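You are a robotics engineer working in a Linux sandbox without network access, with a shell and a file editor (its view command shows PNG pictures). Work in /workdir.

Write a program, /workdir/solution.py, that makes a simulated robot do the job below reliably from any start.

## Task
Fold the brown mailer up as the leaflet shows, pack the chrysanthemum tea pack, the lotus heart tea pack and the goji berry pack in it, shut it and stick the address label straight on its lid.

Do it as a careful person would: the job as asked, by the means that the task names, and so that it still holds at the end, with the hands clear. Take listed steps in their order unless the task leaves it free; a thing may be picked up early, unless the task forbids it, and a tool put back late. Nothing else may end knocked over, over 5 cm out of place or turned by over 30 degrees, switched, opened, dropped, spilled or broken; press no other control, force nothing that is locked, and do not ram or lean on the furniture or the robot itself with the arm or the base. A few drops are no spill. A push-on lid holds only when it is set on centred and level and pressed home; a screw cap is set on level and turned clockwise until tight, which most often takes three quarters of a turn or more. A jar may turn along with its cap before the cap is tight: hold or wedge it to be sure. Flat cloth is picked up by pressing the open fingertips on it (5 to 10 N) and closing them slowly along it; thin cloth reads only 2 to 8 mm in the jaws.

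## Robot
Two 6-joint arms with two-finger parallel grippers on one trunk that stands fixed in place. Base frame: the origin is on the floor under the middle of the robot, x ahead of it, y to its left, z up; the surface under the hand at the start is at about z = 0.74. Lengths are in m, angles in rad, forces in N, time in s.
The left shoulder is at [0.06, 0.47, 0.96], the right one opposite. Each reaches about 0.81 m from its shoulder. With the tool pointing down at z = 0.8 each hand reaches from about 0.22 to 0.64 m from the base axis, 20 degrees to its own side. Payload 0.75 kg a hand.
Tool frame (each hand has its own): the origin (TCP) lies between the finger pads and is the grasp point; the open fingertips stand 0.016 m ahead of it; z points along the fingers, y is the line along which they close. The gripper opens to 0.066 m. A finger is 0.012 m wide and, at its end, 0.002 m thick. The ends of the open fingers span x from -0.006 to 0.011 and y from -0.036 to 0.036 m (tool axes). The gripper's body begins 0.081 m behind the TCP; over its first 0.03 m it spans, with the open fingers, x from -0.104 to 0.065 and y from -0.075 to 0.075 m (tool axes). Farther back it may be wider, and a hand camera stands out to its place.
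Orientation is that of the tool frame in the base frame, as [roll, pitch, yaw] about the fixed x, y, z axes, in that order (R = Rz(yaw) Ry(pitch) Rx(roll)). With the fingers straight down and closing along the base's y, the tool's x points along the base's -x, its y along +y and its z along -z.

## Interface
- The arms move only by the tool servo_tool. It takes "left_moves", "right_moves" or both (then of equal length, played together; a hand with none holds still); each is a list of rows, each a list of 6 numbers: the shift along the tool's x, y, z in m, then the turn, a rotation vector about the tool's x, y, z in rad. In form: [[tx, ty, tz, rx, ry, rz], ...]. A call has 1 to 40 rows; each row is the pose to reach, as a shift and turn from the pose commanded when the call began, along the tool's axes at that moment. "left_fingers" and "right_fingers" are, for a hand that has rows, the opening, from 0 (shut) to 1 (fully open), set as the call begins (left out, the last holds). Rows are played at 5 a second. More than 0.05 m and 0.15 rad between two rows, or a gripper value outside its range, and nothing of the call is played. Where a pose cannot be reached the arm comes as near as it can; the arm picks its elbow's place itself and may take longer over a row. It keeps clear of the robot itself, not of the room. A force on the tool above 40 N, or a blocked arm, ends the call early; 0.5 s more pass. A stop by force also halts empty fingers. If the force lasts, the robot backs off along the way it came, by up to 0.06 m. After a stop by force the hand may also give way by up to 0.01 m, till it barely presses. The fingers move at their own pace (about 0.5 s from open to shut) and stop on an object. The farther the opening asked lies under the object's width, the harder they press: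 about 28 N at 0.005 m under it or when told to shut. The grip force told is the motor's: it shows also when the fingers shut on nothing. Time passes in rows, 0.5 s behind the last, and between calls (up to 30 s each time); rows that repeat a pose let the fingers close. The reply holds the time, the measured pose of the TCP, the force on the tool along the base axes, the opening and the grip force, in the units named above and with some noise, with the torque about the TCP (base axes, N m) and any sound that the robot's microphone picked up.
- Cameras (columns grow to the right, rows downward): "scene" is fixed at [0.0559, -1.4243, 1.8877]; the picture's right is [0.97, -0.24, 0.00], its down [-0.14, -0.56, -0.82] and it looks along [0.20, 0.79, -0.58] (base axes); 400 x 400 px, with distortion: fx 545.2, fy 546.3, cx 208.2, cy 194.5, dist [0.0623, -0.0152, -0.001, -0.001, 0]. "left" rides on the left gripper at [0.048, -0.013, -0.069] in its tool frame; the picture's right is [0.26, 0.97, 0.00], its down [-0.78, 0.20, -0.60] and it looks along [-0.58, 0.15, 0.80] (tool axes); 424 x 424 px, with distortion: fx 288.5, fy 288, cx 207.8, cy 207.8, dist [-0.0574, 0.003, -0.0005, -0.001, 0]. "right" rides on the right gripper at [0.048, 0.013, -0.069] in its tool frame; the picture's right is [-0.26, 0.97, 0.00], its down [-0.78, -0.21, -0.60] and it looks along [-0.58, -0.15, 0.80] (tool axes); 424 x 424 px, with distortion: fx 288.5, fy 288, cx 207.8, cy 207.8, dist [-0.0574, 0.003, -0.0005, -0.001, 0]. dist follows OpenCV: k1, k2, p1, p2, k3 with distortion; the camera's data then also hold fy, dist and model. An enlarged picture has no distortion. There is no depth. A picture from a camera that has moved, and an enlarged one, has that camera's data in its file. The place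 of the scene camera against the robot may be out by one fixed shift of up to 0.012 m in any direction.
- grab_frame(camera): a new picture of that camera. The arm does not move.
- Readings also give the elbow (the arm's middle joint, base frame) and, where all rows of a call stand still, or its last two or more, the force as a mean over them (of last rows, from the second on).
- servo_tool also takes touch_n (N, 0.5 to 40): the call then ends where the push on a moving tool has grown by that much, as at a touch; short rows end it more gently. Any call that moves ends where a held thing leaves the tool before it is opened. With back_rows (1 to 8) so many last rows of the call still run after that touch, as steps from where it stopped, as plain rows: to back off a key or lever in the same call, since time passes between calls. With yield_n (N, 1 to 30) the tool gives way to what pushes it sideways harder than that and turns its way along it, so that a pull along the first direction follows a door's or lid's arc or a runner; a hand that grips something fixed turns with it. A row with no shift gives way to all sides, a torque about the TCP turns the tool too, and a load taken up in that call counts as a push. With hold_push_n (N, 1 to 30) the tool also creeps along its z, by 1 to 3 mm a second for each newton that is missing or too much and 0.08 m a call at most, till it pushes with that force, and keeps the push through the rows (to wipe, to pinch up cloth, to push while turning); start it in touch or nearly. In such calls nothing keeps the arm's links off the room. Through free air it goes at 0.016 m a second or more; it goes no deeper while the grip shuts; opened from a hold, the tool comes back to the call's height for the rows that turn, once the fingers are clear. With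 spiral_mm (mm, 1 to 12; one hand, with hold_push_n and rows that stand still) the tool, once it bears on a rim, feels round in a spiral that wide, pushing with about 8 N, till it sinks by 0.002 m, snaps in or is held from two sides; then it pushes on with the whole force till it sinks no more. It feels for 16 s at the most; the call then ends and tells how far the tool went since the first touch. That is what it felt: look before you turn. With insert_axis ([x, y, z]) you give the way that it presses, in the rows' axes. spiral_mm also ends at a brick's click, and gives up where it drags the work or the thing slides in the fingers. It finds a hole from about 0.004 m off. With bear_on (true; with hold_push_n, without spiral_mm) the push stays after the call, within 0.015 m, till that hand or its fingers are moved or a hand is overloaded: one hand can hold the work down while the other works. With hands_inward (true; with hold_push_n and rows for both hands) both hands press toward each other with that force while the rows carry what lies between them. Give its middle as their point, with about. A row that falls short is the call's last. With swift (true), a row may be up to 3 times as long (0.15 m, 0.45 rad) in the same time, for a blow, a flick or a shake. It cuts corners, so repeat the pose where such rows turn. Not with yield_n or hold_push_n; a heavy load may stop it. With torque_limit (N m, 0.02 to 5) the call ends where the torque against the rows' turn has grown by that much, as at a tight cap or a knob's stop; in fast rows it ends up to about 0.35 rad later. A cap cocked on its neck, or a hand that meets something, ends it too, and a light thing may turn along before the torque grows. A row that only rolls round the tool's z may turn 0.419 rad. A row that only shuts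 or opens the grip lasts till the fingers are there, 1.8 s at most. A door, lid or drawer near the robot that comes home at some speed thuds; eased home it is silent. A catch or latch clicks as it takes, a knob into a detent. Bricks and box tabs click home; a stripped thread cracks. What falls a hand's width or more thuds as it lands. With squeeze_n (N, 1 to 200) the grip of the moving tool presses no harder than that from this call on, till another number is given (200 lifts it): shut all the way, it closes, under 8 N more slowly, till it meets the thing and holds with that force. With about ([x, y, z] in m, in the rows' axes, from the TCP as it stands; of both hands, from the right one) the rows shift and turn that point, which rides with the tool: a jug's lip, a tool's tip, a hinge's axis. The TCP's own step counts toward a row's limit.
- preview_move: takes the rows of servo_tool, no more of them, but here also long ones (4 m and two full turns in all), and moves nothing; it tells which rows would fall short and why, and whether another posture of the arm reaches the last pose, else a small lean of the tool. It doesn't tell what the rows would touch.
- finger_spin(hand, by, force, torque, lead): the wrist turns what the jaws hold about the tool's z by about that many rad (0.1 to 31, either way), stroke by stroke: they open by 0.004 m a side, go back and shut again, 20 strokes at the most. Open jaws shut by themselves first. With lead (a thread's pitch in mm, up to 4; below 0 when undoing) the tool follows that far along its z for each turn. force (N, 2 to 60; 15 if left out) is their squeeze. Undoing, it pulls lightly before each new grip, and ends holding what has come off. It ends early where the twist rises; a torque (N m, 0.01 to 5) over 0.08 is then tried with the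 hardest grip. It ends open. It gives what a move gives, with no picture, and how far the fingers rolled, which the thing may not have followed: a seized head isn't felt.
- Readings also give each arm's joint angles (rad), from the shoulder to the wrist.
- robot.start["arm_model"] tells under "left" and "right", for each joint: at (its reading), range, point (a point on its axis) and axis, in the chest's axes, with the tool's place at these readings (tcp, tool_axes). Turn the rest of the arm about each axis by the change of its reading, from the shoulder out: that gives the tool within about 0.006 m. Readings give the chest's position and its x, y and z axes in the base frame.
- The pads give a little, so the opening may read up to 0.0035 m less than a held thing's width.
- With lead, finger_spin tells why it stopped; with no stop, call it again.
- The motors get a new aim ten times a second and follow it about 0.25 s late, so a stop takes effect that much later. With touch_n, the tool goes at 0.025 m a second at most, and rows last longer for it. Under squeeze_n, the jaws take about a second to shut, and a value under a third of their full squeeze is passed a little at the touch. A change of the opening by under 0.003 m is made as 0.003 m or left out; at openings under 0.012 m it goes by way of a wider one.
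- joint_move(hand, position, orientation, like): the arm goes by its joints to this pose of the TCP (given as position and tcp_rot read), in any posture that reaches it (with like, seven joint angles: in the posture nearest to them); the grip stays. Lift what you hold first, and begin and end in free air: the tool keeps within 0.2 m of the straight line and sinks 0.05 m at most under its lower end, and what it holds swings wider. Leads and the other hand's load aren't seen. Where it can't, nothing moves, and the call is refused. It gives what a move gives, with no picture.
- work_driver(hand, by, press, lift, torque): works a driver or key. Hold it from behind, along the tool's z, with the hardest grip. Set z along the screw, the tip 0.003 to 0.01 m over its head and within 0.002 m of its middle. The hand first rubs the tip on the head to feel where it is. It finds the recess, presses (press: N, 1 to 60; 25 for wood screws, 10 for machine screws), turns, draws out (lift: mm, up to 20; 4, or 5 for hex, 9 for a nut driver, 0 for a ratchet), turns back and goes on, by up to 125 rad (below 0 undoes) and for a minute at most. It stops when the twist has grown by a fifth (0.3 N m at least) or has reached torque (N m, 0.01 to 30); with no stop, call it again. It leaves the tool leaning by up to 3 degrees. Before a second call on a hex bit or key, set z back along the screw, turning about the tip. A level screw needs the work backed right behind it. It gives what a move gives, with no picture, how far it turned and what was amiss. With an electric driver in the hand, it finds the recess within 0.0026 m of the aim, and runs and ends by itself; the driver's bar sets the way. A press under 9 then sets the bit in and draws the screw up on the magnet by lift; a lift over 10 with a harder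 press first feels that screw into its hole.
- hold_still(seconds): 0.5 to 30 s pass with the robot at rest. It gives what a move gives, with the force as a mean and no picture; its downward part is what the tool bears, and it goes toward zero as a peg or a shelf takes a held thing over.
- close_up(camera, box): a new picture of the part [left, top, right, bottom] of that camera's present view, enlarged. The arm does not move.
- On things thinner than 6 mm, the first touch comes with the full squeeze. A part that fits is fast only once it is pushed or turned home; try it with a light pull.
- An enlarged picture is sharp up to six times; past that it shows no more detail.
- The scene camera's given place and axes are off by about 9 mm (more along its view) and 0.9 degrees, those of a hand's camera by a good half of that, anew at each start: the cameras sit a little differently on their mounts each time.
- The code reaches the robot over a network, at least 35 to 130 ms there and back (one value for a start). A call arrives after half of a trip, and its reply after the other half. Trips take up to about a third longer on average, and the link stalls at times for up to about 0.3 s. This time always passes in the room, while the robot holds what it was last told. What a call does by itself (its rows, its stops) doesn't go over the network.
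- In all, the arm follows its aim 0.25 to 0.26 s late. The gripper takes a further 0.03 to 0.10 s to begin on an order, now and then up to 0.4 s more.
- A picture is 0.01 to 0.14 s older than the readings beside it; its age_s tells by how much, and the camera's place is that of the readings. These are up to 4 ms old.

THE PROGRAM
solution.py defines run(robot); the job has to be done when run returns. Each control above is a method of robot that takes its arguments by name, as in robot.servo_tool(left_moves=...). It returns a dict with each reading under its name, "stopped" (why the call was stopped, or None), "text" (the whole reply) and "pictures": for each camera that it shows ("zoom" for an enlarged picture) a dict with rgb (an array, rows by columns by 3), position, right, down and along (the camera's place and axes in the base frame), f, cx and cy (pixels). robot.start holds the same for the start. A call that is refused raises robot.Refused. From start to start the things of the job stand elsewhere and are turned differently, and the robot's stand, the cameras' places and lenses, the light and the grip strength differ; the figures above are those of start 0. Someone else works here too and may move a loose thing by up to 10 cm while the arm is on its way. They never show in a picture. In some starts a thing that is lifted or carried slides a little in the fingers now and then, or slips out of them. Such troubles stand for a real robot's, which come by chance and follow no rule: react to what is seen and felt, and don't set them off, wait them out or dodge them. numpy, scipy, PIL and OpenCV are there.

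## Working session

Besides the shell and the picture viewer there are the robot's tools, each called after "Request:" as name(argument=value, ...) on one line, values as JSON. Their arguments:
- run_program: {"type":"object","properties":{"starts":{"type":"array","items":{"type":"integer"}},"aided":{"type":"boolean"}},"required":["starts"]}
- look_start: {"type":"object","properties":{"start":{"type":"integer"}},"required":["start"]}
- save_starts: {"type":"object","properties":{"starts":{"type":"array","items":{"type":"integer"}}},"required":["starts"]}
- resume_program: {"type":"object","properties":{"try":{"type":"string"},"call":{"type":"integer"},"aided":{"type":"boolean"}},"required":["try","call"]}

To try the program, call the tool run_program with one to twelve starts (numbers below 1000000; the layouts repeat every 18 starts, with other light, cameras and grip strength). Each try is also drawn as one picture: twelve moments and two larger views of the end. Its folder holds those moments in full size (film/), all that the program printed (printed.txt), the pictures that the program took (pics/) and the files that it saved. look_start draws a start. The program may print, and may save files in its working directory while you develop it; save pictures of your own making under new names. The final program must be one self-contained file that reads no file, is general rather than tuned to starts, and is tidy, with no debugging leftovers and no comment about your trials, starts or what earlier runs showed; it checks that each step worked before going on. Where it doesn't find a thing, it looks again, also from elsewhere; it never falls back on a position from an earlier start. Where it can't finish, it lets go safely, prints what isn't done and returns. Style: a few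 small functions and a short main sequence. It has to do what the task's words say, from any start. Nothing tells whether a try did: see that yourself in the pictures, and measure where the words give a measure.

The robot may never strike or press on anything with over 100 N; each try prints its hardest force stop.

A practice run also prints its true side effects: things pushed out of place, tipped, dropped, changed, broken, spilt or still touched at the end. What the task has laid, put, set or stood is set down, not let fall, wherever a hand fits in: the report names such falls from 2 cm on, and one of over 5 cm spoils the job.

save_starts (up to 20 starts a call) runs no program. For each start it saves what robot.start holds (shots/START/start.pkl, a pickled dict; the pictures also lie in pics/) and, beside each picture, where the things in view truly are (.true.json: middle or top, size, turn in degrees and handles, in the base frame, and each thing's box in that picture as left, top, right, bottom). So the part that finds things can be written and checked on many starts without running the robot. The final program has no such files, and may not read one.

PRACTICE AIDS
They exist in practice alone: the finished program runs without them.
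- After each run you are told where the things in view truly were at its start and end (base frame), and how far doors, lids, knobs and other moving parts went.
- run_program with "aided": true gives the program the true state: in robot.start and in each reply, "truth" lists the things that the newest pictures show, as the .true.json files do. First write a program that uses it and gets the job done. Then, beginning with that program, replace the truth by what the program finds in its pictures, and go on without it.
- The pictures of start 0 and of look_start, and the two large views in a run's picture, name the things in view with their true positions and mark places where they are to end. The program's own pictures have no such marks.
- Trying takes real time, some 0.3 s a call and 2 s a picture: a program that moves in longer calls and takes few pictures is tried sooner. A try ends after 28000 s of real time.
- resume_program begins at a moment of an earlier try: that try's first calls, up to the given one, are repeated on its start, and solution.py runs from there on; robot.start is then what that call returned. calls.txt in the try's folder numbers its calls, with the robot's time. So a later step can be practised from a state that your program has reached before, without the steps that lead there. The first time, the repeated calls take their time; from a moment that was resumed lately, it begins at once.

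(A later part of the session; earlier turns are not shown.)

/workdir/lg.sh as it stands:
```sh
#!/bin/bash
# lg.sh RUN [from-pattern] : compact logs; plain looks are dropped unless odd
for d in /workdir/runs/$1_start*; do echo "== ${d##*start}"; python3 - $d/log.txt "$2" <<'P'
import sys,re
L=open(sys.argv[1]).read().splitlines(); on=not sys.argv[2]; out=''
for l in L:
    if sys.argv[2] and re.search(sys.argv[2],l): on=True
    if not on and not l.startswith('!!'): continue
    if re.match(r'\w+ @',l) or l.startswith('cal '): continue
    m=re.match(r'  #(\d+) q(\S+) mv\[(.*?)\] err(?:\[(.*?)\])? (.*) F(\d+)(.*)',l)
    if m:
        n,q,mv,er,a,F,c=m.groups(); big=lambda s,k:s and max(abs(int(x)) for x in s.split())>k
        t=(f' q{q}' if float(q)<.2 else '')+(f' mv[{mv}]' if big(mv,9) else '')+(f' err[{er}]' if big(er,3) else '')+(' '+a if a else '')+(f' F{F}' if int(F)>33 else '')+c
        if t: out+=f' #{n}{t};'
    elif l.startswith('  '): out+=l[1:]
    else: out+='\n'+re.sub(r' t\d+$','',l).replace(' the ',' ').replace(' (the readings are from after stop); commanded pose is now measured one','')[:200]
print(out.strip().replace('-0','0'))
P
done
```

Request:
run_program(starts=[0,1,10,12,9,17], aided=true)

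```text
start 0: the program ran to its end; ended at 1033 s after 612 calls; force stops 0; side effects: none; picture: runs/070_start0/film.png
truly, at the start (base frame, m): brown mailer middle [0.306, -0.049, 0.741], turned -76.0 degrees; chrysanthemum tea pack middle [0.338, 0.32, 0.756], turned -82.0 degrees; brown mailer inside top [0.309, -0.048, 0.743], turned -76.0 degrees; lotus heart tea pack middle [0.426, 0.327, 0.756], turned -89.0 degrees; goji berry pack middle [0.514, 0.334, 0.756], turned -83.0 degrees; address label middle [0.323, -0.41, 0.815], turned -99.0 degrees; tea board middle [0.426, 0.327, 0.744], turned -85.0 degrees; brown mailer front wall middle [0.217, -0.072, 0.741], turned to 0.0 degrees (shut 90.0, open 0.0); brown mailer left lid wing middle [0.454, 0.104, 0.741], turned to 0.0 degrees (shut 90.0, open 0.0); brown mailer left back ear middle [0.363, 0.091, 0.741], turned to 0.0 degrees (shut 90.0, open 0.0); brown mailer left inner wall middle [0.255, 0.147, 0.742], turned to -0.0 degrees (shut 90.0, open 0.0); brown mailer back wall middle [0.394, -0.026, 0.741], turned to -0.0 degrees (shut 90.0, open 0.0); brown mailer right outer wall middle [0.338, -0.176, 0.741], turned to 0.0 degrees (shut 90.0, open 0.0); brown mailer right front ear middle [0.248, -0.189, 0.741], turned to -0.0 degrees (shut 90.0, open 0.0); brown mailer left wall top middle [0.264, 0.113, 0.742], turned to -0.0 degrees (shut 90.0, open 0.0); brown mailer left outer wall middle [0.273, 0.078, 0.741], turned to 0.0 degrees (shut 90.0, open 0.0)
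truly, at the end (base frame, m): address label middle [0.323, -0.41, 0.815], turned -99.0 degrees; brown mailer right wall top middle [0.333, -0.107, 0.806], turned to 92.7 degrees (shut 90.0, open 0.0); brown mailer left wall top middle [0.329, 0.084, 0.807], turned to 90.2 degrees (shut 90.0, open 0.0); brown mailer right lid wing middle [0.334, -0.099, 0.78], turned to 89.1 degrees (shut 90.0, open 0.0); brown mailer right outer wall middle [0.333, -0.11, 0.774], turned to 89.6 degrees (shut 90.0, open 0.0); brown mailer left lid wing middle [0.33, 0.076, 0.78], turned to 89.4 degrees (shut 90.0, open 0.0); brown mailer left outer wall middle [0.329, 0.087, 0.774], turned to 89.6 degrees (shut 90.0, open 0.0); brown mailer right inner wall middle [0.333, -0.103, 0.774], turned to 86.7 degrees (shut 90.0, open 0.0); brown mailer left inner wall middle [0.329, 0.08, 0.774], turned to 89.2 degrees (shut 90.0, open 0.0); brown mailer lid middle [0.331, -0.011, 0.804], turned to 91.1 degrees (shut 90.0, open 0.0); brown mailer front wall middle [0.272, -0.013, 0.774], turned to 89.2 degrees (shut 90.0, open 0.0); brown mailer back wall middle [0.389, -0.01, 0.774], turned to 91.2 degrees (shut 90.0, open 0.0); label feeder middle [0.363, -0.416, 0.777], turned -99.0 degrees; tea board middle [0.426, 0.327, 0.744], turned -85.0 degrees
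truly, parts that move: brown mailer front wall turns from 90 (shut) to 0 (open) degrees: 0 at the start, 0 to 146.4 on the way, 89.2 at the end; brown mailer left lid wing turns from 90 (shut) to 0 (open) degrees: 0 at the start, -0.1 to 154.4 on the way, 89.4 at the end; brown mailer left back ear turns from 90 (shut) to 0 (open) degrees: 0 at the start, -46.2 to 161.2 on the way, 89.5 at the end; brown mailer left inner wall turns from 90 (shut) to 0 (open) degrees: -0 at the start, -0 to 109.2 on the way, 89.2 at the end; brown mailer back wall turns from 90 (shut) to 0 (open) degrees: -0 at the start, -0 to 153.8 on the way, 91.2 at the end; brown mailer right outer wall turns from 90 (shut) to 0 (open) degrees: 0 at the start, 0 to 90.4 on the way, 89.6 at the end; brown mailer right front ear turns from 90 (shut) to 0 (open) degrees: -0 at the start, -27.5 to 154.7 on the way, 89.5 at the end; brown mailer left wall top turns from 90 (shut) to 0 (open) degrees: -0 at the start, -0.3 to 99.1 on the way, 90.2 at the end

start 1: the program ran to its end; ended at 1090 s after 626 calls; force stops 0; side effects: none; picture: runs/070_start1/film.png
truly, at the start (base frame, m): brown mailer middle [0.359, 0.017, 0.741], turned -120.0 degrees; chrysanthemum tea pack middle [0.442, 0.427, 0.756], turned -132.0 degrees; brown mailer inside top [0.362, 0.015, 0.743], turned -120.0 degrees; lotus heart tea pack middle [0.504, 0.364, 0.756], turned -139.0 degrees; goji berry pack middle [0.566, 0.302, 0.756], turned -133.0 degrees; address label middle [0.42, -0.42, 0.815], turned -81.0 degrees; brown mailer right outer wall middle [0.294, -0.097, 0.741], turned to 0.0 degrees (shut 90.0, open 0.0); brown mailer right back ear middle [0.377, -0.133, 0.741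], turned to 0.0 degrees (shut 90.0, open 0.0); brown mailer right wall top middle [0.276, -0.128, 0.741], turned to -0.0 degrees (shut 90.0, open 0.0); brown mailer back wall middle [0.438, -0.029, 0.741], turned to -0.0 degrees (shut 90.0, open 0.0); brown mailer right inner wall middle [0.258, -0.159, 0.741], turned to -0.0 degrees (shut 90.0, open 0.0); brown mailer right front ear middle [0.22, -0.044, 0.741], turned to -0.0 degrees (shut 90.0, open 0.0); brown mailer right lid wing middle [0.461, -0.17, 0.741], turned to 0.0 degrees (shut 90.0, open 0.0); brown mailer front wall middle [0.279, 0.062, 0.741], turned to 0.0 degrees (shut 90.0, open 0.0); brown mailer lid middle [0.516, -0.073, 0.741], turned to -0.0 degrees (shut 90.0, open 0.0); brown mailer left back ear middle [0.497, 0.077, 0.741], turned to 0.0 degrees (shut 90.0, open 0.0)
truly, at the end (base frame, m): address label middle [0.42, -0.42, 0.815], turned -81.0 degrees; brown mailer right wall top middle [0.325, -0.115, 0.806], turned to 95.0 degrees (shut 90.0, open 0.0); brown mailer left wall top middle [0.332, 0.076, 0.806], turned to 93.7 degrees (shut 90.0, open 0.0); brown mailer right outer wall middle [0.325, -0.118, 0.774], turned to 89.6 degrees (shut 90.0, open 0.0); brown mailer right lid wing middle [0.327, -0.104, 0.78], turned to 95.2 degrees (shut 90.0, open 0.0); brown mailer right inner wall middle [0.326, -0.111, 0.774], turned to 84.4 degrees (shut 90.0, open 0.0); brown mailer left lid wing middle [0.333, 0.068, 0.78], turned to 89.4 degrees (shut 90.0, open 0.0); brown mailer left outer wall middle [0.332, 0.079, 0.774], turned to 89.6 degrees (shut 90.0, open 0.0); brown mailer left inner wall middle [0.332, 0.072, 0.774], turned to 85.7 degrees (shut 90.0, open 0.0); brown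 mailer lid middle [0.329, -0.02, 0.804], turned to 91.1 degrees (shut 90.0, open 0.0); brown mailer front wall middle [0.269, -0.017, 0.774], turned to 89.2 degrees (shut 90.0, open 0.0); brown mailer back wall middle [0.387, -0.022, 0.774], turned to 91.2 degrees (shut 90.0, open 0.0); label feeder middle [0.46, -0.414, 0.777], turned -81.0 degrees; tea board middle [0.504, 0.364, 0.744], turned -135.0 degrees
truly, parts that move: brown mailer right outer wall turns from 90 (shut) to 0 (open) degrees: 0 at the start, 0 to 90.4 on the way, 89.6 at the end; brown mailer right back ear turns from 90 (shut) to 0 (open) degrees: 0 at the start, -39.2 to 161.3 on the way, 89.5 at the end; brown mailer right wall top turns from 90 (shut) to 0 (open) degrees: -0 at the start, -0 to 99.4 on the way, 95 at the end; brown mailer back wall turns from 90 (shut) to 0 (open) degrees: -0 at the start, -0 to 151.5 on the way, 91.2 at the end; brown mailer right inner wall turns from 90 (shut) to 0 (open) degrees: -0 at the start, -0 to 109.1 on the way, 84.4 at the end; brown mailer right front ear turns from 90 (shut) to 0 (open) degrees: -0 at the start, -20.2 to 155.2 on the way, 89.5 at the end; brown mailer right lid wing turns from 90 (shut) to 0 (open) degrees: 0 at the start, -3.6 to 160.3 on the way, 95.2 at the end; brown mailer front wall turns from 90 (shut) to 0 (open) degrees: 0 at the start, 0 to 143.8 on the way, 89.2 at the end

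start 10: the program ran to its end; ended at 684 s after 376 calls; force stops 0; side effects: none; picture: runs/070_start10/film.png
truly, at the start (base frame, m): brown mailer middle [0.288, 0.102, 0.741], turned -101.0 degrees; chrysanthemum tea pack middle [0.497, 0.476, 0.756], turned 108.0 degrees; brown mailer inside top [0.292, 0.101, 0.743], turned -101.0 degrees; lotus heart tea pack middle [0.411, 0.454, 0.756], turned 101.0 degrees; goji berry pack middle [0.326, 0.432, 0.756], turned 107.0 degrees; brown mailer right outer wall middle [0.264, -0.027, 0.741], turned to 0.0 degrees (shut 90.0, open 0.0); brown mailer right back ear middle [0.355, -0.034, 0.741], turned to 0.0 degrees (shut 90.0, open 0.0); brown mailer right wall top middle [0.258, -0.062, 0.741], turned to -0.0 degrees (shut 90.0, open 0.0); brown mailer back wall middle [0.378, 0.085, 0.741], turned to -0.0 degrees (shut 90.0, open 0.0); brown mailer right front ear middle [0.177, -0.001, 0.741], turned to -0.0 degrees (shut 90.0, open 0.0); brown mailer right inner wall middle [0.251, -0.097, 0.741], turned to -0.0 degrees (shut 90.0, open 0.0); brown mailer front wall middle [0.199, 0.118, 0.741], turned to -0.0 degrees (shut 90.0, open 0.0); brown mailer right lid wing middle [0.447, -0.041, 0.741], turned to 0.0 degrees (shut 90.0, open 0.0); brown mailer lid middle [0.467, 0.068, 0.741], turned to -0.0 degrees (shut 90.0, open 0.0); brown mailer left outer wall middle [0.312, 0.23, 0.741], turned to 0.0 degrees (shut 90.0, open 0.0); brown mailer left back ear middle [0.399, 0.204, 0.741], turned to 0.0 degrees (shut 90.0, open 0.0)
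truly, at the end (base frame, m): brown mailer middle [0.3, 0.023, 0.741], turned -76.0 degrees; chrysanthemum tea pack middle [0.497, 0.476, 0.756], turned 108.0 degrees; brown mailer inside top [0.304, 0.024, 0.743], turned -76.0 degrees; lotus heart tea pack middle [0.411, 0.454, 0.756], turned 101.0 degrees; goji berry pack middle [0.326, 0.432, 0.756], turned 107.0 degrees; brown mailer front wall middle [0.212, 0.002, 0.742], turned to 0.5 degrees (shut 90.0, open 0.0); brown mailer left outer wall middle [0.27, 0.151, 0.742], turned to 0.0 degrees (shut 90.0, open 0.0); brown mailer left front ear middle [0.184, 0.12, 0.742], turned to -0.0 degrees (shut 90.0, open 0.0); brown mailer back wall middle [0.388, 0.044, 0.753], turned to 20.0 degrees (shut 90.0, open 0.0); brown mailer left wall top middle [0.261, 0.186, 0.742], turned to 0.3 degrees (shut 90.0, open 0.0); brown mailer left back ear middle [0.358, 0.162, 0.752], turned to -0.0 degrees (shut 90.0, open 0.0); brown mailer left inner wall middle [0.253, 0.22, 0.742], turned to -0.0 degrees (shut 90.0, open 0.0); brown mailer right front ear middle [0.241, -0.116, 0.742], turned to -0.0 degrees (shut 90.0, open 0.0); brown mailer right outer wall middle [0.331, -0.104, 0.742], turned to 0.0 degrees (shut 90.0, open 0.0); brown mailer lid middle [0.47, 0.064, 0.783], turned to -0.2 degrees (shut 90.0, open 0.0); brown mailer left lid wing middle [0.444, 0.172, 0.783], turned to 0.0 degrees (shut 90.0, open 0.0)
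truly, parts that move: brown mailer right outer wall turns from 90 (shut) to 0 (open) degrees: 0 at the start, 0 to 0 on the way, 0 at the end; brown mailer right back ear turns from 90 (shut) to 0 (open) degrees: 0 at the start, 0 to 0 on the way, -0 at the end; brown mailer right wall top turns from 90 (shut) to 0 (open) degrees: -0 at the start, -0 to 0.3 on the way, 0.2 at the end; brown mailer back wall turns from 90 (shut) to 0 (open) degrees: -0 at the start, -0 to 41.2 on the way, 20 at the end; brown mailer right front ear turns from 90 (shut) to 0 (open) degrees: -0 at the start, -0 to -0 on the way, -0 at the end; brown mailer right inner wall turns from 90 (shut) to 0 (open) degrees: -0 at the start, -0 to -0 on the way, -0 at the end; brown mailer front wall turns from 90 (shut) to 0 (open) degrees: -0 at the start, -0 to 0.6 on the way, 0.5 at the end; brown mailer right lid wing turns from 90 (shut) to 0 (open) degrees: 0 at the start, 0 to 4.8 on the way, 0.5 at the end

start 12: the program ran to its end; ended at 1027 s after 594 calls; force stops 0; side effects: none; picture: runs/070_start12/film.png
truly, at the start (base frame, m): brown mailer middle [0.289, 0.011, 0.741], turned -76.0 degrees; chrysanthemum tea pack middle [0.418, 0.436, 0.756], turned -174.0 degrees; brown mailer inside top [0.292, 0.012, 0.743], turned -76.0 degrees; lotus heart tea pack middle [0.423, 0.348, 0.756], turned 179.0 degrees; goji berry pack middle [0.428, 0.26, 0.756], turned -175.0 degrees; address label middle [0.339, -0.479, 0.815], turned -81.0 degrees; tea board middle [0.423, 0.348, 0.744], turned -177.0 degrees; brown mailer right outer wall middle [0.321, -0.116, 0.741], turned to 0.0 degrees (shut 90.0, open 0.0); brown mailer front wall middle [0.2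, -0.012, 0.741], turned to -0.0 degrees (shut 90.0, open 0.0); brown mailer right front ear middle [0.231, -0.129, 0.741], turned to -0.0 degrees (shut 90.0, open 0.0); brown mailer right wall top middle [0.33, -0.151, 0.741], turned to -0.0 degrees (shut 90.0, open 0.0); brown mailer left lid wing middle [0.437, 0.164, 0.741], turned to 0.0 degrees (shut 90.0, open 0.0); brown mailer back wall middle [0.377, 0.034, 0.741], turned to -0.0 degrees (shut 90.0, open 0.0); brown mailer right back ear middle [0.406, -0.084, 0.741], turned to 0.0 degrees (shut 90.0, open 0.0); brown mailer right inner wall middle [0.339, -0.185, 0.741], turned to -0.0 degrees (shut 90.0, open 0.0); brown mailer left back ear middle [0.346, 0.151, 0.741], turned to 0.0 degrees (shut 90.0, open 0.0)
truly, at the end (base frame, m): address label middle [0.339, -0.479, 0.815], turned -81.0 degrees; brown mailer right wall top middle [0.321, -0.108, 0.806], turned to 95.0 degrees (shut 90.0, open 0.0); brown mailer left wall top middle [0.322, 0.082, 0.806], turned to 92.4 degrees (shut 90.0, open 0.0); brown mailer left lid wing middle [0.323, 0.074, 0.78], turned to 89.1 degrees (shut 90.0, open 0.0); brown mailer right lid wing middle [0.322, -0.1, 0.78], turned to 90.9 degrees (shut 90.0, open 0.0); brown mailer right outer wall middle [0.321, -0.112, 0.774], turned to 89.6 degrees (shut 90.0, open 0.0); brown mailer left outer wall middle [0.322, 0.085, 0.774], turned to 89.6 degrees (shut 90.0, open 0.0); brown mailer right inner wall middle [0.321, -0.105, 0.774], turned to 84.8 degrees (shut 90.0, open 0.0); brown mailer left inner wall middle [0.322, 0.078, 0.774], turned to 86.9 degrees (shut 90.0, open 0.0); brown mailer lid middle [0.322, -0.013, 0.804], turned to 91.1 degrees (shut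 90.0, open 0.0); brown mailer front wall middle [0.262, -0.013, 0.774], turned to 89.2 degrees (shut 90.0, open 0.0); brown mailer back wall middle [0.38, -0.014, 0.774], turned to 91.2 degrees (shut 90.0, open 0.0); tea board middle [0.423, 0.348, 0.744], turned -177.0 degrees; label feeder middle [0.379, -0.473, 0.777], turned -81.0 degrees
truly, parts that move: brown mailer right outer wall turns from 90 (shut) to 0 (open) degrees: 0 at the start, 0 to 90.4 on the way, 89.6 at the end; brown mailer front wall turns from 90 (shut) to 0 (open) degrees: -0 at the start, -0 to 144.8 on the way, 89.2 at the end; brown mailer right front ear turns from 90 (shut) to 0 (open) degrees: -0 at the start, -22.9 to 154.5 on the way, 89.5 at the end; brown mailer right wall top turns from 90 (shut) to 0 (open) degrees: -0 at the start, -0 to 99.3 on the way, 95 at the end; brown mailer left lid wing turns from 90 (shut) to 0 (open) degrees: 0 at the start, -0.1 to 156 on the way, 89.1 at the end; brown mailer back wall turns from 90 (shut) to 0 (open) degrees: -0 at the start, -0 to 153.9 on the way, 91.2 at the end; brown mailer right back ear turns from 90 (shut) to 0 (open) degrees: 0 at the start, -46 to 162.3 on the way, 89.5 at the end; brown mailer right inner wall turns from 90 (shut) to 0 (open) degrees: -0 at the start, -0 to 109.4 on the way, 84.8 at the end

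start 9: the program ran to its end; ended at 1107 s after 643 calls; force stops 0; side effects: none; picture: runs/070_start9/film.png
truly, at the start (base frame, m): brown mailer middle [0.331, 0.136, 0.741], turned -119.0 degrees; chrysanthemum tea pack middle [0.344, 0.609, 0.756], turned 171.0 degrees; brown mailer inside top [0.334, 0.134, 0.743], turned -119.0 degrees; lotus heart tea pack middle [0.325, 0.523, 0.756], turned 164.0 degrees; goji berry pack middle [0.307, 0.437, 0.756], turned 170.0 degrees; address label middle [0.327, -0.232, 0.815], turned -67.0 degrees; brown mailer right outer wall middle [0.268, 0.021, 0.741], turned to 0.0 degrees (shut 90.0, open 0.0); brown mailer right wall top middle [0.251, -0.011, 0.741], turned to -0.0 degrees (shut 90.0, open 0.0); brown mailer right back ear middle [0.352, -0.014, 0.741], turned to 0.0 degrees (shut 90.0, open 0.0); brown mailer right inner wall middle [0.234, -0.042, 0.741], turned to -0.0 degrees (shut 90.0, open 0.0); brown mailer back wall middle [0.411, 0.092, 0.741], turned to -0.0 degrees (shut 90.0, open 0.0); brown mailer front wall middle [0.25, 0.179, 0.741], turned to 0.0 degrees (shut 90.0, open 0.0); brown mailer right lid wing middle [0.437, -0.049, 0.741], turned to 0.0 degrees (shut 90.0, open 0.0); brown mailer left front ear middle [0.309, 0.285, 0.741], turned to -0.0 degrees (shut 90.0, open 0.0); brown mailer lid middle [0.49, 0.049, 0.741], turned to -0.0 degrees (shut 90.0, open 0.0); brown mailer left inner wall middle [0.427, 0.313, 0.742], turned to -0.0 degrees (shut 90.0, open 0.0)
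truly, at the end (base frame, m): address label middle [0.327, -0.232, 0.815], turned -67.0 degrees; brown mailer lid middle [0.288, -0.063, 0.84], turned to 91.2 degrees (shut 90.0, open 0.0); brown mailer right wall top middle [0.349, -0.122, 0.883], turned to 94.2 degrees (shut 90.0, open 0.0); brown mailer front wall middle [0.256, -0.115, 0.813], turned to 89.3 degrees (shut 90.0, open 0.0); brown mailer tuck flap middle [0.259, -0.113, 0.812], turned to 88.4 degrees (shut 90.0, open 0.0); brown mailer right lid wing middle [0.351, -0.123, 0.855], turned to 94.3 degrees (shut 90.0, open 0.0); brown mailer right inner wall middle [0.357, -0.13, 0.853], turned to 85.2 degrees (shut 90.0, open 0.0); brown mailer right outer wall middle [0.361, -0.134, 0.856], turned to 89.6 degrees (shut 90.0, open 0.0); brown mailer left wall top middle [0.226, -0.003, 0.801], turned to 88.2 degrees (shut 90.0, open 0.0); brown mailer back wall middle [0.338, -0.03, 0.813], turned to 91.1 degrees (shut 90.0, open 0.0); brown mailer left lid wing middle [0.239, -0.015, 0.781], turned to 88.9 degrees (shut 90.0, open 0.0); brown mailer left inner wall middle [0.238, -0.015, 0.774], turned to 91.4 degrees (shut 90.0, open 0.0); brown mailer left outer wall middle [0.233, -0.011, 0.771], turned to 89.6 degrees (shut 90.0, open 0.0); label feeder middle [0.364, -0.216, 0.777], turned -67.0 degrees; tea board middle [0.325, 0.523, 0.744], turned 168.0 degrees
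truly, parts that move: brown mailer right outer wall turns from 90 (shut) to 0 (open) degrees: 0 at the start, 0 to 90.4 on the way, 89.6 at the end; brown mailer right wall top turns from 90 (shut) to 0 (open) degrees: -0 at the start, -0.1 to 99.3 on the way, 94.2 at the end; brown mailer right back ear turns from 90 (shut) to 0 (open) degrees: 0 at the start, -57.5 to 162 on the way, 89.5 at the end; brown mailer right inner wall turns from 90 (shut) to 0 (open) degrees: -0 at the start, -0 to 107.1 on the way, 85.2 at the end; brown mailer back wall turns from 90 (shut) to 0 (open) degrees: -0 at the start, -0 to 156.9 on the way, 91.1 at the end; brown mailer front wall turns from 90 (shut) to 0 (open) degrees: 0 at the start, 0 to 147.1 on the way, 89.3 at the end; brown mailer right lid wing turns from 90 (shut) to 0 (open) degrees: 0 at the start, -2.9 to 159.2 on the way, 94.3 at the end; brown mailer left front ear turns from 90 (shut) to 0 (open) degrees: -0 at the start, -27.9 to 157.3 on the way, 89.5 at the end

start 17: the program ran to its end; ended at 1024 s after 584 calls; force stops 0; side effects: none; picture: runs/070_start17/film.png
truly, at the start (base frame, m): brown mailer middle [0.364, 0.033, 0.741], turned -97.0 degrees; chrysanthemum tea pack middle [0.454, 0.529, 0.756], turned -151.0 degrees; brown mailer inside top [0.368, 0.033, 0.743], turned -97.0 degrees; lotus heart tea pack middle [0.492, 0.449, 0.756], turned -158.0 degrees; goji berry pack middle [0.53, 0.37, 0.756], turned -152.0 degrees; address label middle [0.414, -0.374, 0.815], turned -94.0 degrees; tea board middle [0.492, 0.449, 0.744], turned -154.0 degrees; brown mailer left inner wall middle [0.388, 0.234, 0.742], turned to -0.0 degrees (shut 90.0, open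 0.0); brown mailer right front ear middle [0.26, -0.076, 0.741], turned to -0.0 degrees (shut 90.0, open 0.0); brown mailer front wall middle [0.273, 0.044, 0.741], turned to 0.0 degrees (shut 90.0, open 0.0); brown mailer left wall top middle [0.384, 0.199, 0.742], turned to -0.0 degrees (shut 90.0, open 0.0); brown mailer right outer wall middle [0.349, -0.097, 0.741], turned to 0.0 degrees (shut 90.0, open 0.0); brown mailer right wall top middle [0.344, -0.132, 0.741], turned to -0.0 degrees (shut 90.0, open 0.0); brown mailer left outer wall middle [0.38, 0.163, 0.741], turned to 0.0 degrees (shut 90.0, open 0.0); brown mailer left back ear middle [0.468, 0.143, 0.741], turned to 0.0 degrees (shut 90.0, open 0.0); brown mailer right inner wall middle [0.34, -0.167, 0.741], turned to -0.0 degrees (shut 90.0, open 0.0)
truly, at the end (base frame, m): address label middle [0.414, -0.374, 0.815], turned -94.0 degrees; brown mailer left wall top middle [0.231, -0.124, 0.807], turned to 90.0 degrees (shut 90.0, open 0.0); brown mailer lid middle [0.308, -0.18, 0.804], turned to 91.5 degrees (shut 90.0, open 0.0); brown mailer left lid wing middle [0.238, -0.128, 0.78], turned to 89.1 degrees (shut 90.0, open 0.0); brown mailer left inner wall middle [0.234, -0.126, 0.775], turned to 89.4 degrees (shut 90.0, open 0.0); brown mailer left outer wall middle [0.228, -0.122, 0.774], turned to 89.6 degrees (shut 90.0, open 0.0); brown mailer front wall middle [0.272, -0.228, 0.774], turned to 89.6 degrees (shut 90.0, open 0.0); brown mailer tuck flap middle [0.274, -0.226, 0.773], turned to 88.1 degrees (shut 90.0, open 0.0); brown mailer back wall middle [0.343, -0.133, 0.774], turned to 90.8 degrees (shut 90.0, open 0.0); brown mailer right wall top middle [0.384, -0.237,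 0.806], turned to 94.0 degrees (shut 90.0, open 0.0); brown mailer right lid wing middle [0.377, -0.23, 0.78], turned to 94.3 degrees (shut 90.0, open 0.0); brown mailer right inner wall middle [0.381, -0.235, 0.774], turned to 85.3 degrees (shut 90.0, open 0.0); brown mailer right outer wall middle [0.387, -0.239, 0.774], turned to 89.6 degrees (shut 90.0, open 0.0); label feeder middle [0.455, -0.376, 0.777], turned -94.0 degrees; tea board middle [0.492, 0.449, 0.744], turned -154.0 degrees
truly, parts that move: brown mailer left inner wall turns from 90 (shut) to 0 (open) degrees: -0 at the start, -0 to 109.2 on the way, 89.4 at the end; brown mailer right front ear turns from 90 (shut) to 0 (open) degrees: -0 at the start, -27.9 to 154.6 on the way, 89.5 at the end; brown mailer front wall turns from 90 (shut) to 0 (open) degrees: 0 at the start, 0 to 147 on the way, 89.6 at the end; brown mailer left wall top turns from 90 (shut) to 0 (open) degrees: -0 at the start, -0.4 to 99.4 on the way, 90 at the end; brown mailer right outer wall turns from 90 (shut) to 0 (open) degrees: 0 at the start, 0 to 90.4 on the way, 89.6 at the end; brown mailer right wall top turns from 90 (shut) to 0 (open) degrees: -0 at the start, -0.4 to 99.3 on the way, 94 at the end; brown mailer left outer wall turns from 90 (shut) to 0 (open) degrees: 0 at the start, -0.1 to 90.4 on the way, 89.6 at the end; brown mailer left back ear turns from 90 (shut) to 0 (open) degrees: 0 at the start, -51.5 to 163.3 on the way, 89.5 at the end
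```

```bash
cd /workdir; ./lg.sh 070 | cut -c1-330
```

```text
== 0
packs [0 3 -1] [0 1 -1] [2 0 -1] label [-1 -2 -1]
.lift lid @44 prise held #82 back=2/1; prise held #97 back=43/42;
.lift front wall @100 #121 front=53/53;
.fold front wall @122 #139 front=86/85;
.fold back wall @142 #155 F34; #175 back=88 lid=-1;
.fold left front ear @176 #198 LFE=89/90;
.set back wall @199 #210 back=75/74;
.fold left back ear @211 #227 back=77/75 LBE=93/93;
.lift left side @228 #241 back=77/75 LO=45;
.set back wall @242 #253 back=90/88;
.roll left side in @254 #273 LO=88;
.press left side home @274
.fold right front ear @287 #310 RFE=89/89;
.fold right back ear @311 #327 back=89/89 RBE=91;
.lift right side @328 #341 back=90/89 RO=46;
.roll right side in @342 #361 RO=88;
.press right side home @362
.fold left wing @377 #397 LW=90;
.fold right wing @400 #418 RW=87;
.pack chrysanthemum pack @424 inbox {'chry': -32} true chry[6 -32 180]z11
.pack lotus heart pack @451 inbox {'chry': -53, 'lotu': 54} true chry[10 -51 -174]z11 lotu[6 56 176]z11
.pack goji berry pack @487 inbox {'chry': -54, 'lotu': 55, 'goji': -1} true chry[10 -53 -173]z11 lotu[6 56 176]z11 goji[7 0 0]z11
.fold tuck flap @518 #537 tuck=56/55;
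.shut lid @538 #558 lid=90 tuck=86;
.stick label on @559 label [-61 220 83] #577 label c0.10 seen [7 -7 7] true [-23 -385 -10]z75
!! #577 stick label on: label is not in hand #584 label c0.12 seen [-28 26 -22] true [-16 -388 -10]z75 label [-50 225 100] #603 label c0.10 seen [6 -7 6] true [-26 -385 -10]z75
!! #603 stick label on: label is not in hand #610 label c0.12 seen [-28 26 -22] true [-16 -388 -10]z75
!! #612 Stopped: could not stick label on. Not done: stick label on.
end t 1033.3 calls 612
== 1
packs [2 2 -180] [2 1 179] [3 0 179] label [-3 -2 -2]
.lift lid @44 #62 mv[10 3 -4]; prise held #95 back=0/0; prise held #109 back=7/9; prise held #123 back=42/42;
.lift front wall @126 #147 front=53/52;
.fold front wall @148 #165 front=84/84;
.fold back wall @168 #199 back=87 lid=-1;
.fold left front ear @200 #223 LFE=89/90;
.fold left back ear @224 #240 back=74/72 LBE=87/87;
.lift left side @241 #254 back=74/73 LO=46;
.set back wall @255 #266 back=89/87;
.roll left side in @267 #286 LO=88;
.press left side home @287
.fold right front ear @299 #322 RFE=89/90;
.fold right back ear @323 #339 back=89/89 RBE=91/93;
.lift right side @340 #353 back=90/89 RO=46;
.roll right side in @354 #374 RO=88;
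.press right side home @375
.fold left wing @389 #409 LW=89;
.fold right wing @412 #430 RW=87; #442 RW=87;
.pack chrysanthemum pack @448 inbox {'chry': -29} true chry[2 -27 0]z11
.pack lotus heart pack @475 inbox {'chry': -53, 'lotu': 54} true chry[5 -50 6]z11 lotu[1 58 175]z11
.pack goji berry pack @505 #507 err[0 4 0]; inbox {'chry': -53, 'lotu': 56, 'goji': 2} true chry[5 -51 6]z11 lotu[0 59 175]z11 goji[2 4 180]z11
.fold tuck flap @534 #557 tuck=56/55;
.shut lid @558 #577 lid=90 tuck=85 RW=87/95;
.stick label on @578 label [-82 244 97]
!! #591 stick label on: beyond a joint's range in right arm #597 label c0.06 seen [-25 -32 -30] true [105 -388 11]z75 label [-81 248 85] #617 label c0.07 seen [2 -8 -16] true [98 -384 12]z75
!! #617 stick label on: label is not in hand #624 label c0.06 seen [-22 14 -6] true [105 -388 11]z75
!! #626 Stopped: could not stick label on. Not done: stick label on.
end t 1090.1 calls 626
== 10
packs [-2 -1 179] [-3 -3 179] [-2 -3 179] label [-2 -2 -1]
.lift lid @44 prise held #84 back=0/0; prise held #99 back=15/16; prise slip prise slip prise slip prise slip #126 q0.18 back=21/21; prise slip prise slip prise slip prise slip #155 q0.19 back=20/20; prise slip prise slip prise slip prise slip #178 q0.19 back=20/20; prise slip prise slip prise slip prise slip #206 q0.19 back=20/
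!! #376 Stopped: could not lift lid. Not done: fold mailer, pack teas, shut lid, stick label on.
end t 683.6 calls 376
== 12
packs [0 1 -180] [0 1 179] [0 0 179] label [-3 -1 -2]
.lift lid @44 prise held #82 back=1/1; prise held #95 back=43/42;
.lift front wall @98 #119 front=53/52;
.fold front wall @120 #137 front=85/84;
.fold back wall @140 #170 back=88 lid=0;
.fold left front ear @171 #194 LFE=89/90;
.fold left back ear @195 #212 back=77/76 LBE=88/87;
.lift left side @213 #226 back=78/76 LO=45;
.set back wall @227 #238 back=90/88;
.roll left side in @239 #258 LFE=82/90 LO=88;
.press left side home @259
.draw mailer into place @271
.fold right front ear @283 #298 RFE=89/89;
.fold right back ear @299 #315 back=89/89 RBE=93;
.lift right side @316 #329 back=90/89 RO=46;
.roll right side in @330 #350 RO=88;
.press right side home @351
.fold left wing @364 #385 LW=89;
.fold right wing @388 #406 RW=89;
.pack chrysanthemum pack @412 inbox {'chry': -30} true chry[4 -27 0]z11
.pack lotus heart pack @440 inbox {'chry': -53, 'lotu': 58} true chry[8 -49 6]z11 lotu[5 62 -7]z11
.pack goji berry pack @472 inbox {'chry': -53, 'lotu': 58, 'goji': 2} true chry[8 -50 6]z11 lotu[5 61 -7]z11 goji[5 5 0]z11
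.fold tuck flap @501 #521 tuck=56/55;
.shut lid @522 #542 lid=89 tuck=86;
.stick label on @543 label [-9 298 86] #560 label c0.08 seen [13 9 30] true [14 -452 10]z75
!! #560 stick label on: label is not in hand #567 label c0.07 seen [-32 23 7] true [22 -456 10]z75 label [-12 301 80] #585 label c0.07 seen [13 7 30] true [15 -452 10]z75
!! #585 stick label on: label is not in hand #592 label c0.08 seen [-31 23 12] true [22 -456 10]z75
!! #594 Stopped: could not stick label on. Not done: stick label on.
end t 1027.0 calls 594
== 17
packs [-1 4 179] [-1 3 -180] [-1 3 180] label [-1 0 -1]
.lift lid @44 prise held #82 back=1/1; prise held #97 back=42/42;
.lift front wall @100 #121 front=52/52;
.fold front wall @122 #139 front=86/85;
.fold back wall @142 #173 back=89 lid=-1;
.fold left front ear @174 #197 LFE=89/90;
.set back wall @198 #209 back=75/74;
.fold left back ear @210 #228 back=79/78 LBE=94/94;
.lift left side @229 #242 back=79/78 LO=46;
.set back wall @243 #254 back=91/89;
.roll left side in @255 #277 LFE=82/90 LO=88;
.press left side home @278
.draw mailer into place @291
.fold right front ear @303 #318 RFE=89/89;
.fold right back ear @319 #336 back=89/88 RBE=90;
.lift right side @337 #350 back=90/89 RO=45;
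.roll right side in @351 #372 RO=88;
.press right side home @373
.fold left wing @386 #407 LW=90;
.fold right wing @410 #430 RW=86; #442 RW=92;
.pack chrysanthemum pack @448 inbox {'chry': -31} true chry[4 -34 0]z11
.pack lotus heart pack @475 inbox {'chry': -52, 'lotu': 54} true chry[7 -52 7]z11 lotu[5 56 174]z11
.pack goji berry pack @509 inbox {'chry': -51, 'lotu': 56, 'goji': 2} true chry[7 -52 7]z11 lotu[5 57 174]z11 goji[6 1 180]z11
.fold tuck flap @539 #559 tuck=56/54;
.shut lid @560 #582 q0.15 err[161 98 -54] lid=-2/92 tuck=56/88 cpu29;
!! #584 Stopped: mailer is not to be made out. Not done: shut lid, stick label on.
end t 1023.5 calls 584
== 9
packs [-3 0 180] [-4 -1 180] [-3 -1 -179] label [-2 1 -1]
.lift lid @44 prise held #83 back=2/2; prise held #98 back=43/42;
.lift front wall @101 #121 front=52/52;
.fold front wall @122 #139 front=85/84;
.fold back wall @142 #188 back=91 lid=-1;
.draw mailer into place @189 reach: right hand out of reach, approached as far as the arm can: row 2 (row 2: the arm would meet the robot's body; short by 0.003 m and 0.0 rad)
!! #192 draw mailer into place: a pose was out of reach
.fold left front ear @207 #222 LFE=89/89;
.set back wall @223 #234 back=76/75;
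.fold left back ear @235 #251 back=79/78 LBE=93;
.lift left side @252 #265 back=79/78 LO=46;
.set back wall @266 #277 back=92/90;
.roll left side in @278 #299 LO=88;
.press left side home @300
.draw mailer into place @314
.fold right front ear @326 #341 RFE=89/89;
.fold right back ear @342 #360 back=89/89 RBE=92;
.lift right side @361 #374 back=90/89 RO=48;
.roll right side in @375 #401 RO=88;
.press right side home @402
.draw mailer into place @409 #416 q0.07 err[-6 9 0] RI=87/94 cpu10;
!! #416 draw mailer into place: mailer is not to be made out
.fold left wing @426 #433 RI=87/94; #445 LW=92 RI=87/94;
.fold right wing @448 #456 RI=87/94; #468 RW=80 RI=87/94; #480 RW=94 RI=87/94;
.pack chrysanthemum pack @486 #488 RI=87/94; inbox {'chry': -33} true chry[4 -32 -1]z11
.pack lotus heart pack @515 inbox {'chry': -57, 'lotu': 51} true chry[7 -54 3]z11 lotu[7 55 -5]z11
.pack goji berry pack @551 packs [-3 -2 180] inbox {'chry': -55, 'lotu': 54, 'goji': -1} true chry[7 -54 3]z11 lotu[7 56 -5]z11 goji[7 1 -1]z11 #598 RT=92/85 RI=87/94;
.fold tuck flap @599 #619 tuck=56/55;
.shut lid @620 #641 q0.20 err[146 104 -46] lid=-2/91 tuck=56/88 cpu29;
!! #643 Stopped: mailer is not to be made out. Not done: shut lid, stick label on.
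end t 1106.8 calls 643
```

```bash
cd /workdir; awk '$1>=86 && $1<=126' runs/070_start10/trace.txt | cut -c1-170; echo; awk '$1>=560 && $1<=582' runs/070_start17/trace.txt | cut -c1-200
```

```text
86 prise<prise r[211 -94 13] F[-1 -1 2] w50 box[2 -1 0] lid=-1
87 trim<prise r[212 -93 12] F[-6 -4 1] w50 box[2 -1 0]
88 trim<prise r[213 -91 15] F[ 3 1 -3] w50 box[2 -1 0]
89 prise<prise r[205 -91 8] F[ 9 0 -2] w51 box[2 -1 0]
90 prise<prise r[200 -91 50] F[14 0 -1] w51 box[2 -1 0] back=9 RW=2 lid=8
91 prise<prise r[ 14 -90 171] F[ 4 4 -1] w50 box[1 -1 0] back=16
92 wait<prise l[-42 14 5] F[-1 2 21] w0 r[ 14 -90 172] F[4 3 0] w50 box[1 -1 0]
93 prise<prise r[214 -92 178] F[-9 -5 -3] w50 box[1 -1 0] RW=1
94 strokes<achieve r[ 165 -212 180] F[6 2 0] w50 box[2 -1 0]
95 park<look r[ -96 -171 200] F[1 4 1] w66 box[2 -1 0]
96 views<look r[ 10 -248 160] F[-4 -2 0] w66 box[2 -1 0]
98 park<views r[ -96 -174 199] F[3 4 1] w66 box[2 -1 0]
100 strokes<achieve r[ 206 -180 149] F[-6 -2 0] w50 box[2 0 0]
101 prise<prise r[203 -87 47] F[2 0 2] w50 box[2 0 0] lid=-1
102 prise<prise r[192 -82 34] F[10 2 -2] w50 box[2 0 0] back=19
103 prise<prise r[189 -82 35] F[11 1 0] w50 box[2 0 0]
104 prise<prise r[170 -81 74] F[10 2 -1] w50 box[2 0 0] back=34 RW=4 lid=1
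105 prise<prise r[204 -88 44] F[1 1 2] w50 box[2 1 0] back=21 RW=1
106 trim<prise r[205 -87 43] F[-1 0 1] w50 box[2 1 0]
107 trim<prise r[205 -87 44] F[ 0 0 -2] w50 box[2 1 0]
108 prise<prise r[191 -82 34] F[11 3 -1] w50 box[2 1 0] back=19
109 prise<prise r[190 -82 35] F[12 2 0] w50 box[2 1 0]
110 prise<prise r[164 -79 73] F[ 8 4 -3] w50 box[2 1 1] back=36 lid=2
111 prise<prise r[206 -89 44] F[-1 -1 2] w50 box[2 1 1] back=21
112 trim<prise r[205 -87 44] F[ 9 5 -2] w50 box[2 1 1]
113 trim<prise r[205 -87 45] F[ 8 5 -2] w50 box[2 1 1]
114 prise<prise r[190 -81 35] F[ 8 0 -1] w50 box[2 1 1]
115 prise<prise r[190 -82 34] F[9 0 0] w50 box[2 1 1]
116 prise<prise r[167 -77 71] F[ 8 3 -2] w50 box[2 1 1] back=35 RW=4
117 prise<prise r[205 -88 45] F[2 1 2] w50 box[3 1 1] back=22 RW=1
118 prise<prise r[192 -82 33] F[10 1 -1] w50 box[3 1 1] back=19
119 prise<prise r[190 -82 35] F[9 0 0] w50 box[3 1 1]
120 prise<prise r[162 -81 74] F[ 8 5 -3] w50 box[3 1 1] back=37 lid=2
121 strokes<achieve r[ 126 -208 135] F[ 5 2 -1] w50 box[3 1 1] back=21
122 park<look r[ -95 -172 199] F[3 4 1] w66 box[3 1 1]
123 views<look r[ 9 -249 160] F[-3 -2 -1] w66 box[3 1 1]
125 park<views r[ -96 -172 199] F[2 4 0] w66 box[3 1 1]

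560 wait<shut r[ 11 -93 67] F[ 0 0 24] w0 box[-1 1 1]
561 push_lid<close l[ 90 112 179] F[-8 4 0] w0 box[-1 1 1]
562 push_lid<close l[ 80 12 159] F[-8 6 -1] w0 box[-1 1 1]
563 push_lid<close l[-15 11 123] F[ 6 -4 -1] w0 box[-1 1 1] lid=53
564 wait<push_lid r[ 10 -93 67] F[-1 0 24] w0 box[-1 1 1]
565 push_lid<close l[ 13 0 188] F[ 0 0 -4] w0 box[-1 1 1] lid=29
566 tuck_in<close l[-20 0 184] F[ 4 -7 0] w66 box[-1 1 1]
567 tuck_in<close l[-59 -1 70] F[ 3 -1 5] w66 box[-2 1 1] lid=87 tuck=92
568 bear<tuck_in l[-61 0 65] F[ 2 -1 6] w66 box[-2 1 1] lid=91 tuck=88
569 bear<tuck_in l[-61 1 64] F[ 3 0 10] w66 box[-2 1 1]
570 bear<tuck_in l[-61 1 64] F[ 2 -3 13] w66 box[-2 1 1]
571 wait<tuck_in l[-61 1 64] F[ 2 -1 14] w66 r[ 10 -93 67] F[ 1 2 23] w0 box[-2 1 1]
572 rise<tuck_in l[-66 1 126] F[ 1 1 -4] w66 box[-2 1 1]
573 rise<close r[ 8 -93 127] F[-1 0 -4] w0 box[-4 -26 2] tilt19
574 park<look l[-103 167 201] F[ 2 -6 0] w66 r[ -99 -172 198] F[ 2 4 -2] w66 box[-43 -160 8] tilt56
575 views<look l[ 0 250 160] F[-3 3 -1] w66 r[ 9 -250 159] F[-4 -4 -2] w66 box[-17 -188 54]
578 park<views l[-102 168 199] F[ 3 -5 1] w66 r[ -96 -171 199] F[4 6 0] w66 box[-17 -188 54]
```

```bash
cd /workdir && for s in 0 1 12 17 9; do echo == $s; grep -h "hold_down r\|wait<shut\|wait<tuck_in\|rise<close\|wait<fold_tuck" runs/070_start$s/trace.txt | tail -5 | cut -c1-150; grep -h "touch_down" runs/070_start$s/trace.txt | tail -4 | cut -c1-150; done; ls runs/070_start17/film runs/070_start17/pics | tail -22 | tr '\n' ' '
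```

```text
== 0
521 touch_down<hold_down r[ 9 -94 68] F[-2 -2 5] w0 box[-0 1 0]
530 wait<fold_tuck r[ 10 -93 68] F[-1 -2 22] w0 box[1 1 1]
538 wait<shut r[ 10 -92 68] F[ 0 0 20] w0 box[-0 2 1]
549 wait<tuck_in l[-63 0 66] F[ 3 -1 15] w66 r[ 10 -92 68] F[ 0 0 22] w0 box[-2 2 1]
551 rise<close r[ 9 -91 126] F[ 0 0 -3] w0 box[-2 2 1]
520 touch_down<hold_down r[ 9 -95 81] F[-4 -4 2] w0 box[-0 1 0]
521 touch_down<hold_down r[ 9 -94 68] F[-2 -2 5] w0 box[-0 1 0]
522 bear<touch_down r[ 9 -94 68] F[ 1 -1 15] w0 box[-0 1 0]
523 bear<touch_down r[ 9 -94 68] F[ 1 0 20] w0 box[-0 1 0]
== 1
537 touch_down<hold_down r[ 11 -93 67] F[2 2 3] w0 box[-1 -1 0]
550 wait<fold_tuck r[ 10 -91 64] F[ 1 1 26] w0 box[-1 -1 0] tilt1
558 wait<shut r[ 9 -91 64] F[ 2 3 24] w0 box[-2 -1 1]
568 wait<tuck_in l[-60 0 65] F[ 3 -2 15] w66 r[ 8 -90 64] F[ 2 4 25] w0 box[-3 -1 1]
570 rise<close r[ 7 -88 129] F[ 0 0 -3] w0 box[-3 -3 1]
540 bear<touch_down r[ 10 -93 65] F[ 4 4 18] w0 box[-1 -3 0]
541 bear<touch_down r[ 10 -94 64] F[ 2 3 27] w0 box[-1 -4 0] tilt1
542 bear<touch_down r[ 10 -94 64] F[ 4 4 18] w0 box[-1 -4 0] tilt1
543 bear<touch_down r[ 10 -94 64] F[ 3 4 29] w0 box[-1 -4 0]
== 12
504 touch_down<hold_down r[ 11 -92 67] F[0 1 4] w0 box[-1 -1 -0]
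514 wait<fold_tuck r[ 10 -90 65] F[ 2 2 26] w0 box[0 -0 0]
522 wait<shut r[ 10 -90 65] F[ 2 4 24] w0 box[-1 -0 0]
533 wait<tuck_in l[-59 0 65] F[ 4 -4 15] w66 r[ 9 -90 65] F[ 1 3 23] w0 box[-3 -1 1]
535 rise<close r[ 8 -89 130] F[ 0 1 -3] w0 box[-4 -3 1]
504 touch_down<hold_down r[ 11 -92 67] F[0 1 4] w0 box[-1 -1 -0]
505 bear<touch_down r[ 10 -93 66] F[ 3 3 13] w0 box[-1 -2 -0]
506 bear<touch_down r[ 10 -92 66] F[ 3 3 17] w0 box[-1 -2 -0]
507 bear<touch_down r[ 10 -93 65] F[ 2 2 21] w0 box[-1 -2 -0] RT=95 RI=85
== 17
542 touch_down<hold_down r[ 10 -93 68] F[-1 -1 5] w0 box[-1 0 0]
552 wait<fold_tuck r[ 11 -93 67] F[ 0 -2 25] w0 box[-0 0 0]
560 wait<shut r[ 11 -93 67] F[ 0 0 24] w0 box[-1 1 1]
571 wait<tuck_in l[-61 1 64] F[ 2 -1 14] w66 r[ 10 -93 67] F[ 1 2 23] w0 box[-2 1 1]
573 rise<close r[ 8 -93 127] F[-1 0 -4] w0 box[-4 -26 2] tilt19
542 touch_down<hold_down r[ 10 -93 68] F[-1 -1 5] w0 box[-1 0 0]
543 bear<touch_down r[ 10 -93 68] F[ 0 0 16] w0 box[-1 0 0]
544 bear<touch_down r[ 10 -93 68] F[ 2 1 19] w0 box[-1 0 0] RT=92 RI=88
545 bear<touch_down r[ 10 -94 67] F[ 0 2 22] w0 box[-1 0 0] RT=95 RI=85
== 9
602 touch_down<hold_down r[ 8 -92 68] F[-2 -2 7] w0 box[-0 -0 1]
612 wait<fold_tuck r[ 8 -92 66] F[ 0 -1 29] w0 box[-0 -1 1] tilt1
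620 wait<shut r[ 7 -92 66] F[ 1 2 26] w0 box[-2 -0 1]
630 wait<tuck_in l[-61 0 65] F[ 0 0 13] w66 r[ 7 -92 66] F[ 1 2 25] w0 box[-3 -0 1]
632 rise<close r[ 6 -93 127] F[ 0 0 -4] w0 box[-4 -28 1] tilt20
602 touch_down<hold_down r[ 8 -92 68] F[-2 -2 7] w0 box[-0 -0 1]
603 bear<touch_down r[ 8 -92 67] F[ 0 -1 14] w0 box[-0 -0 1] RT=90 RI=90
604 bear<touch_down r[ 8 -93 66] F[ 2 4 16] w0 box[-0 -0 1] tilt1 RT=95 RI=85
605 bear<touch_down r[ 8 -92 66] F[ 2 4 21] w0 box[-0 -0 1]
591_left.json 591_left.png 592_right.json 592_right.png 601_left.json 601_left.png 612_left.json 612_left.png 614_left.json 614_left.png 632_left.json 632_left.png 633_right.json 633_right.png 635_left.json 635_left.png 636_right.json 636_right.png 637_left.json 637_left.png 638_right.json 638_right.png 
```

```bash
cd /workdir && cat dev/off.py | head -40; ls runs/070_start0/find_label* runs/070_start12/find_label*
```

```text
"""offline helpers: load the src modules, rebuild views from logs"""
import glob,pickle,sys,time,types
exec(''.join(open(f).read() for f in sorted(glob.glob('/workdir/src/*.py'))))
np.set_printoptions(precision=2,suppress=True,linewidth=220)
class FakeRig:
    def call(s,name,**k): return s.next
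def fake_arm(name,reply):
    r=FakeRig(); r.reply=reply; r.next=None; return Arm(r,name,1 if name=='left' else -1)
def fake_rig(reply):
    r=FakeRig(); r.reply=reply; r.next=None; r.arms=r.left,r.right=Arm(r,'left',1),Arm(r,'right',-1); r.left.other,r.right.other=r.right,r.left; return r
def fake_view(arm,reply,pic):
    arm.rig.reply=reply; arm.rig.next={'pictures':{arm.name:pic}}; return View(arm)
def overlay(view,base,angles,reach=2,scale=1):
    im=cv2.resize(view.rgb.astype(np.uint8),None,fx=scale,fy=scale); p,P,n,f,s,sc=match_edges(view,base,angles,reach)
    for q,a in zip(view.project(P),sc): cv2.circle(im,tuple(np.int32((q+.5)*scale)),1,(0,255,0) if a>0 else (255,0,0) if a<0 else (0,120,255),-1)
    return im
def sheet(ims,cols,size=None,out='/workdir/pics/a.png'):
    ims=[cv2.resize(i,(size,size),interpolation=cv2.INTER_AREA) if size else i for i in ims]; ims+=[ims[0]*0]*(-len(ims)%cols)
    cv2.imwrite(out,np.vstack([np.hstack(ims[i:i+cols]) for i in range(0,len(ims),cols)])[...,::-1])
runs/070_start0/find_label_0040.pkl
runs/070_start0/find_label_0043.pkl
runs/070_start0/find_label_0565.pkl
runs/070_start0/find_label_0568.pkl
runs/070_start0/find_label_0590.pkl
runs/070_start0/find_label_0593.pkl
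runs/070_start12/find_label_0040.pkl
runs/070_start12/find_label_0043.pkl
runs/070_start12/find_label_0549.pkl
runs/070_start12/find_label_0552.pkl
runs/070_start12/find_label_0573.pkl
runs/070_start12/find_label_0576.pkl
```

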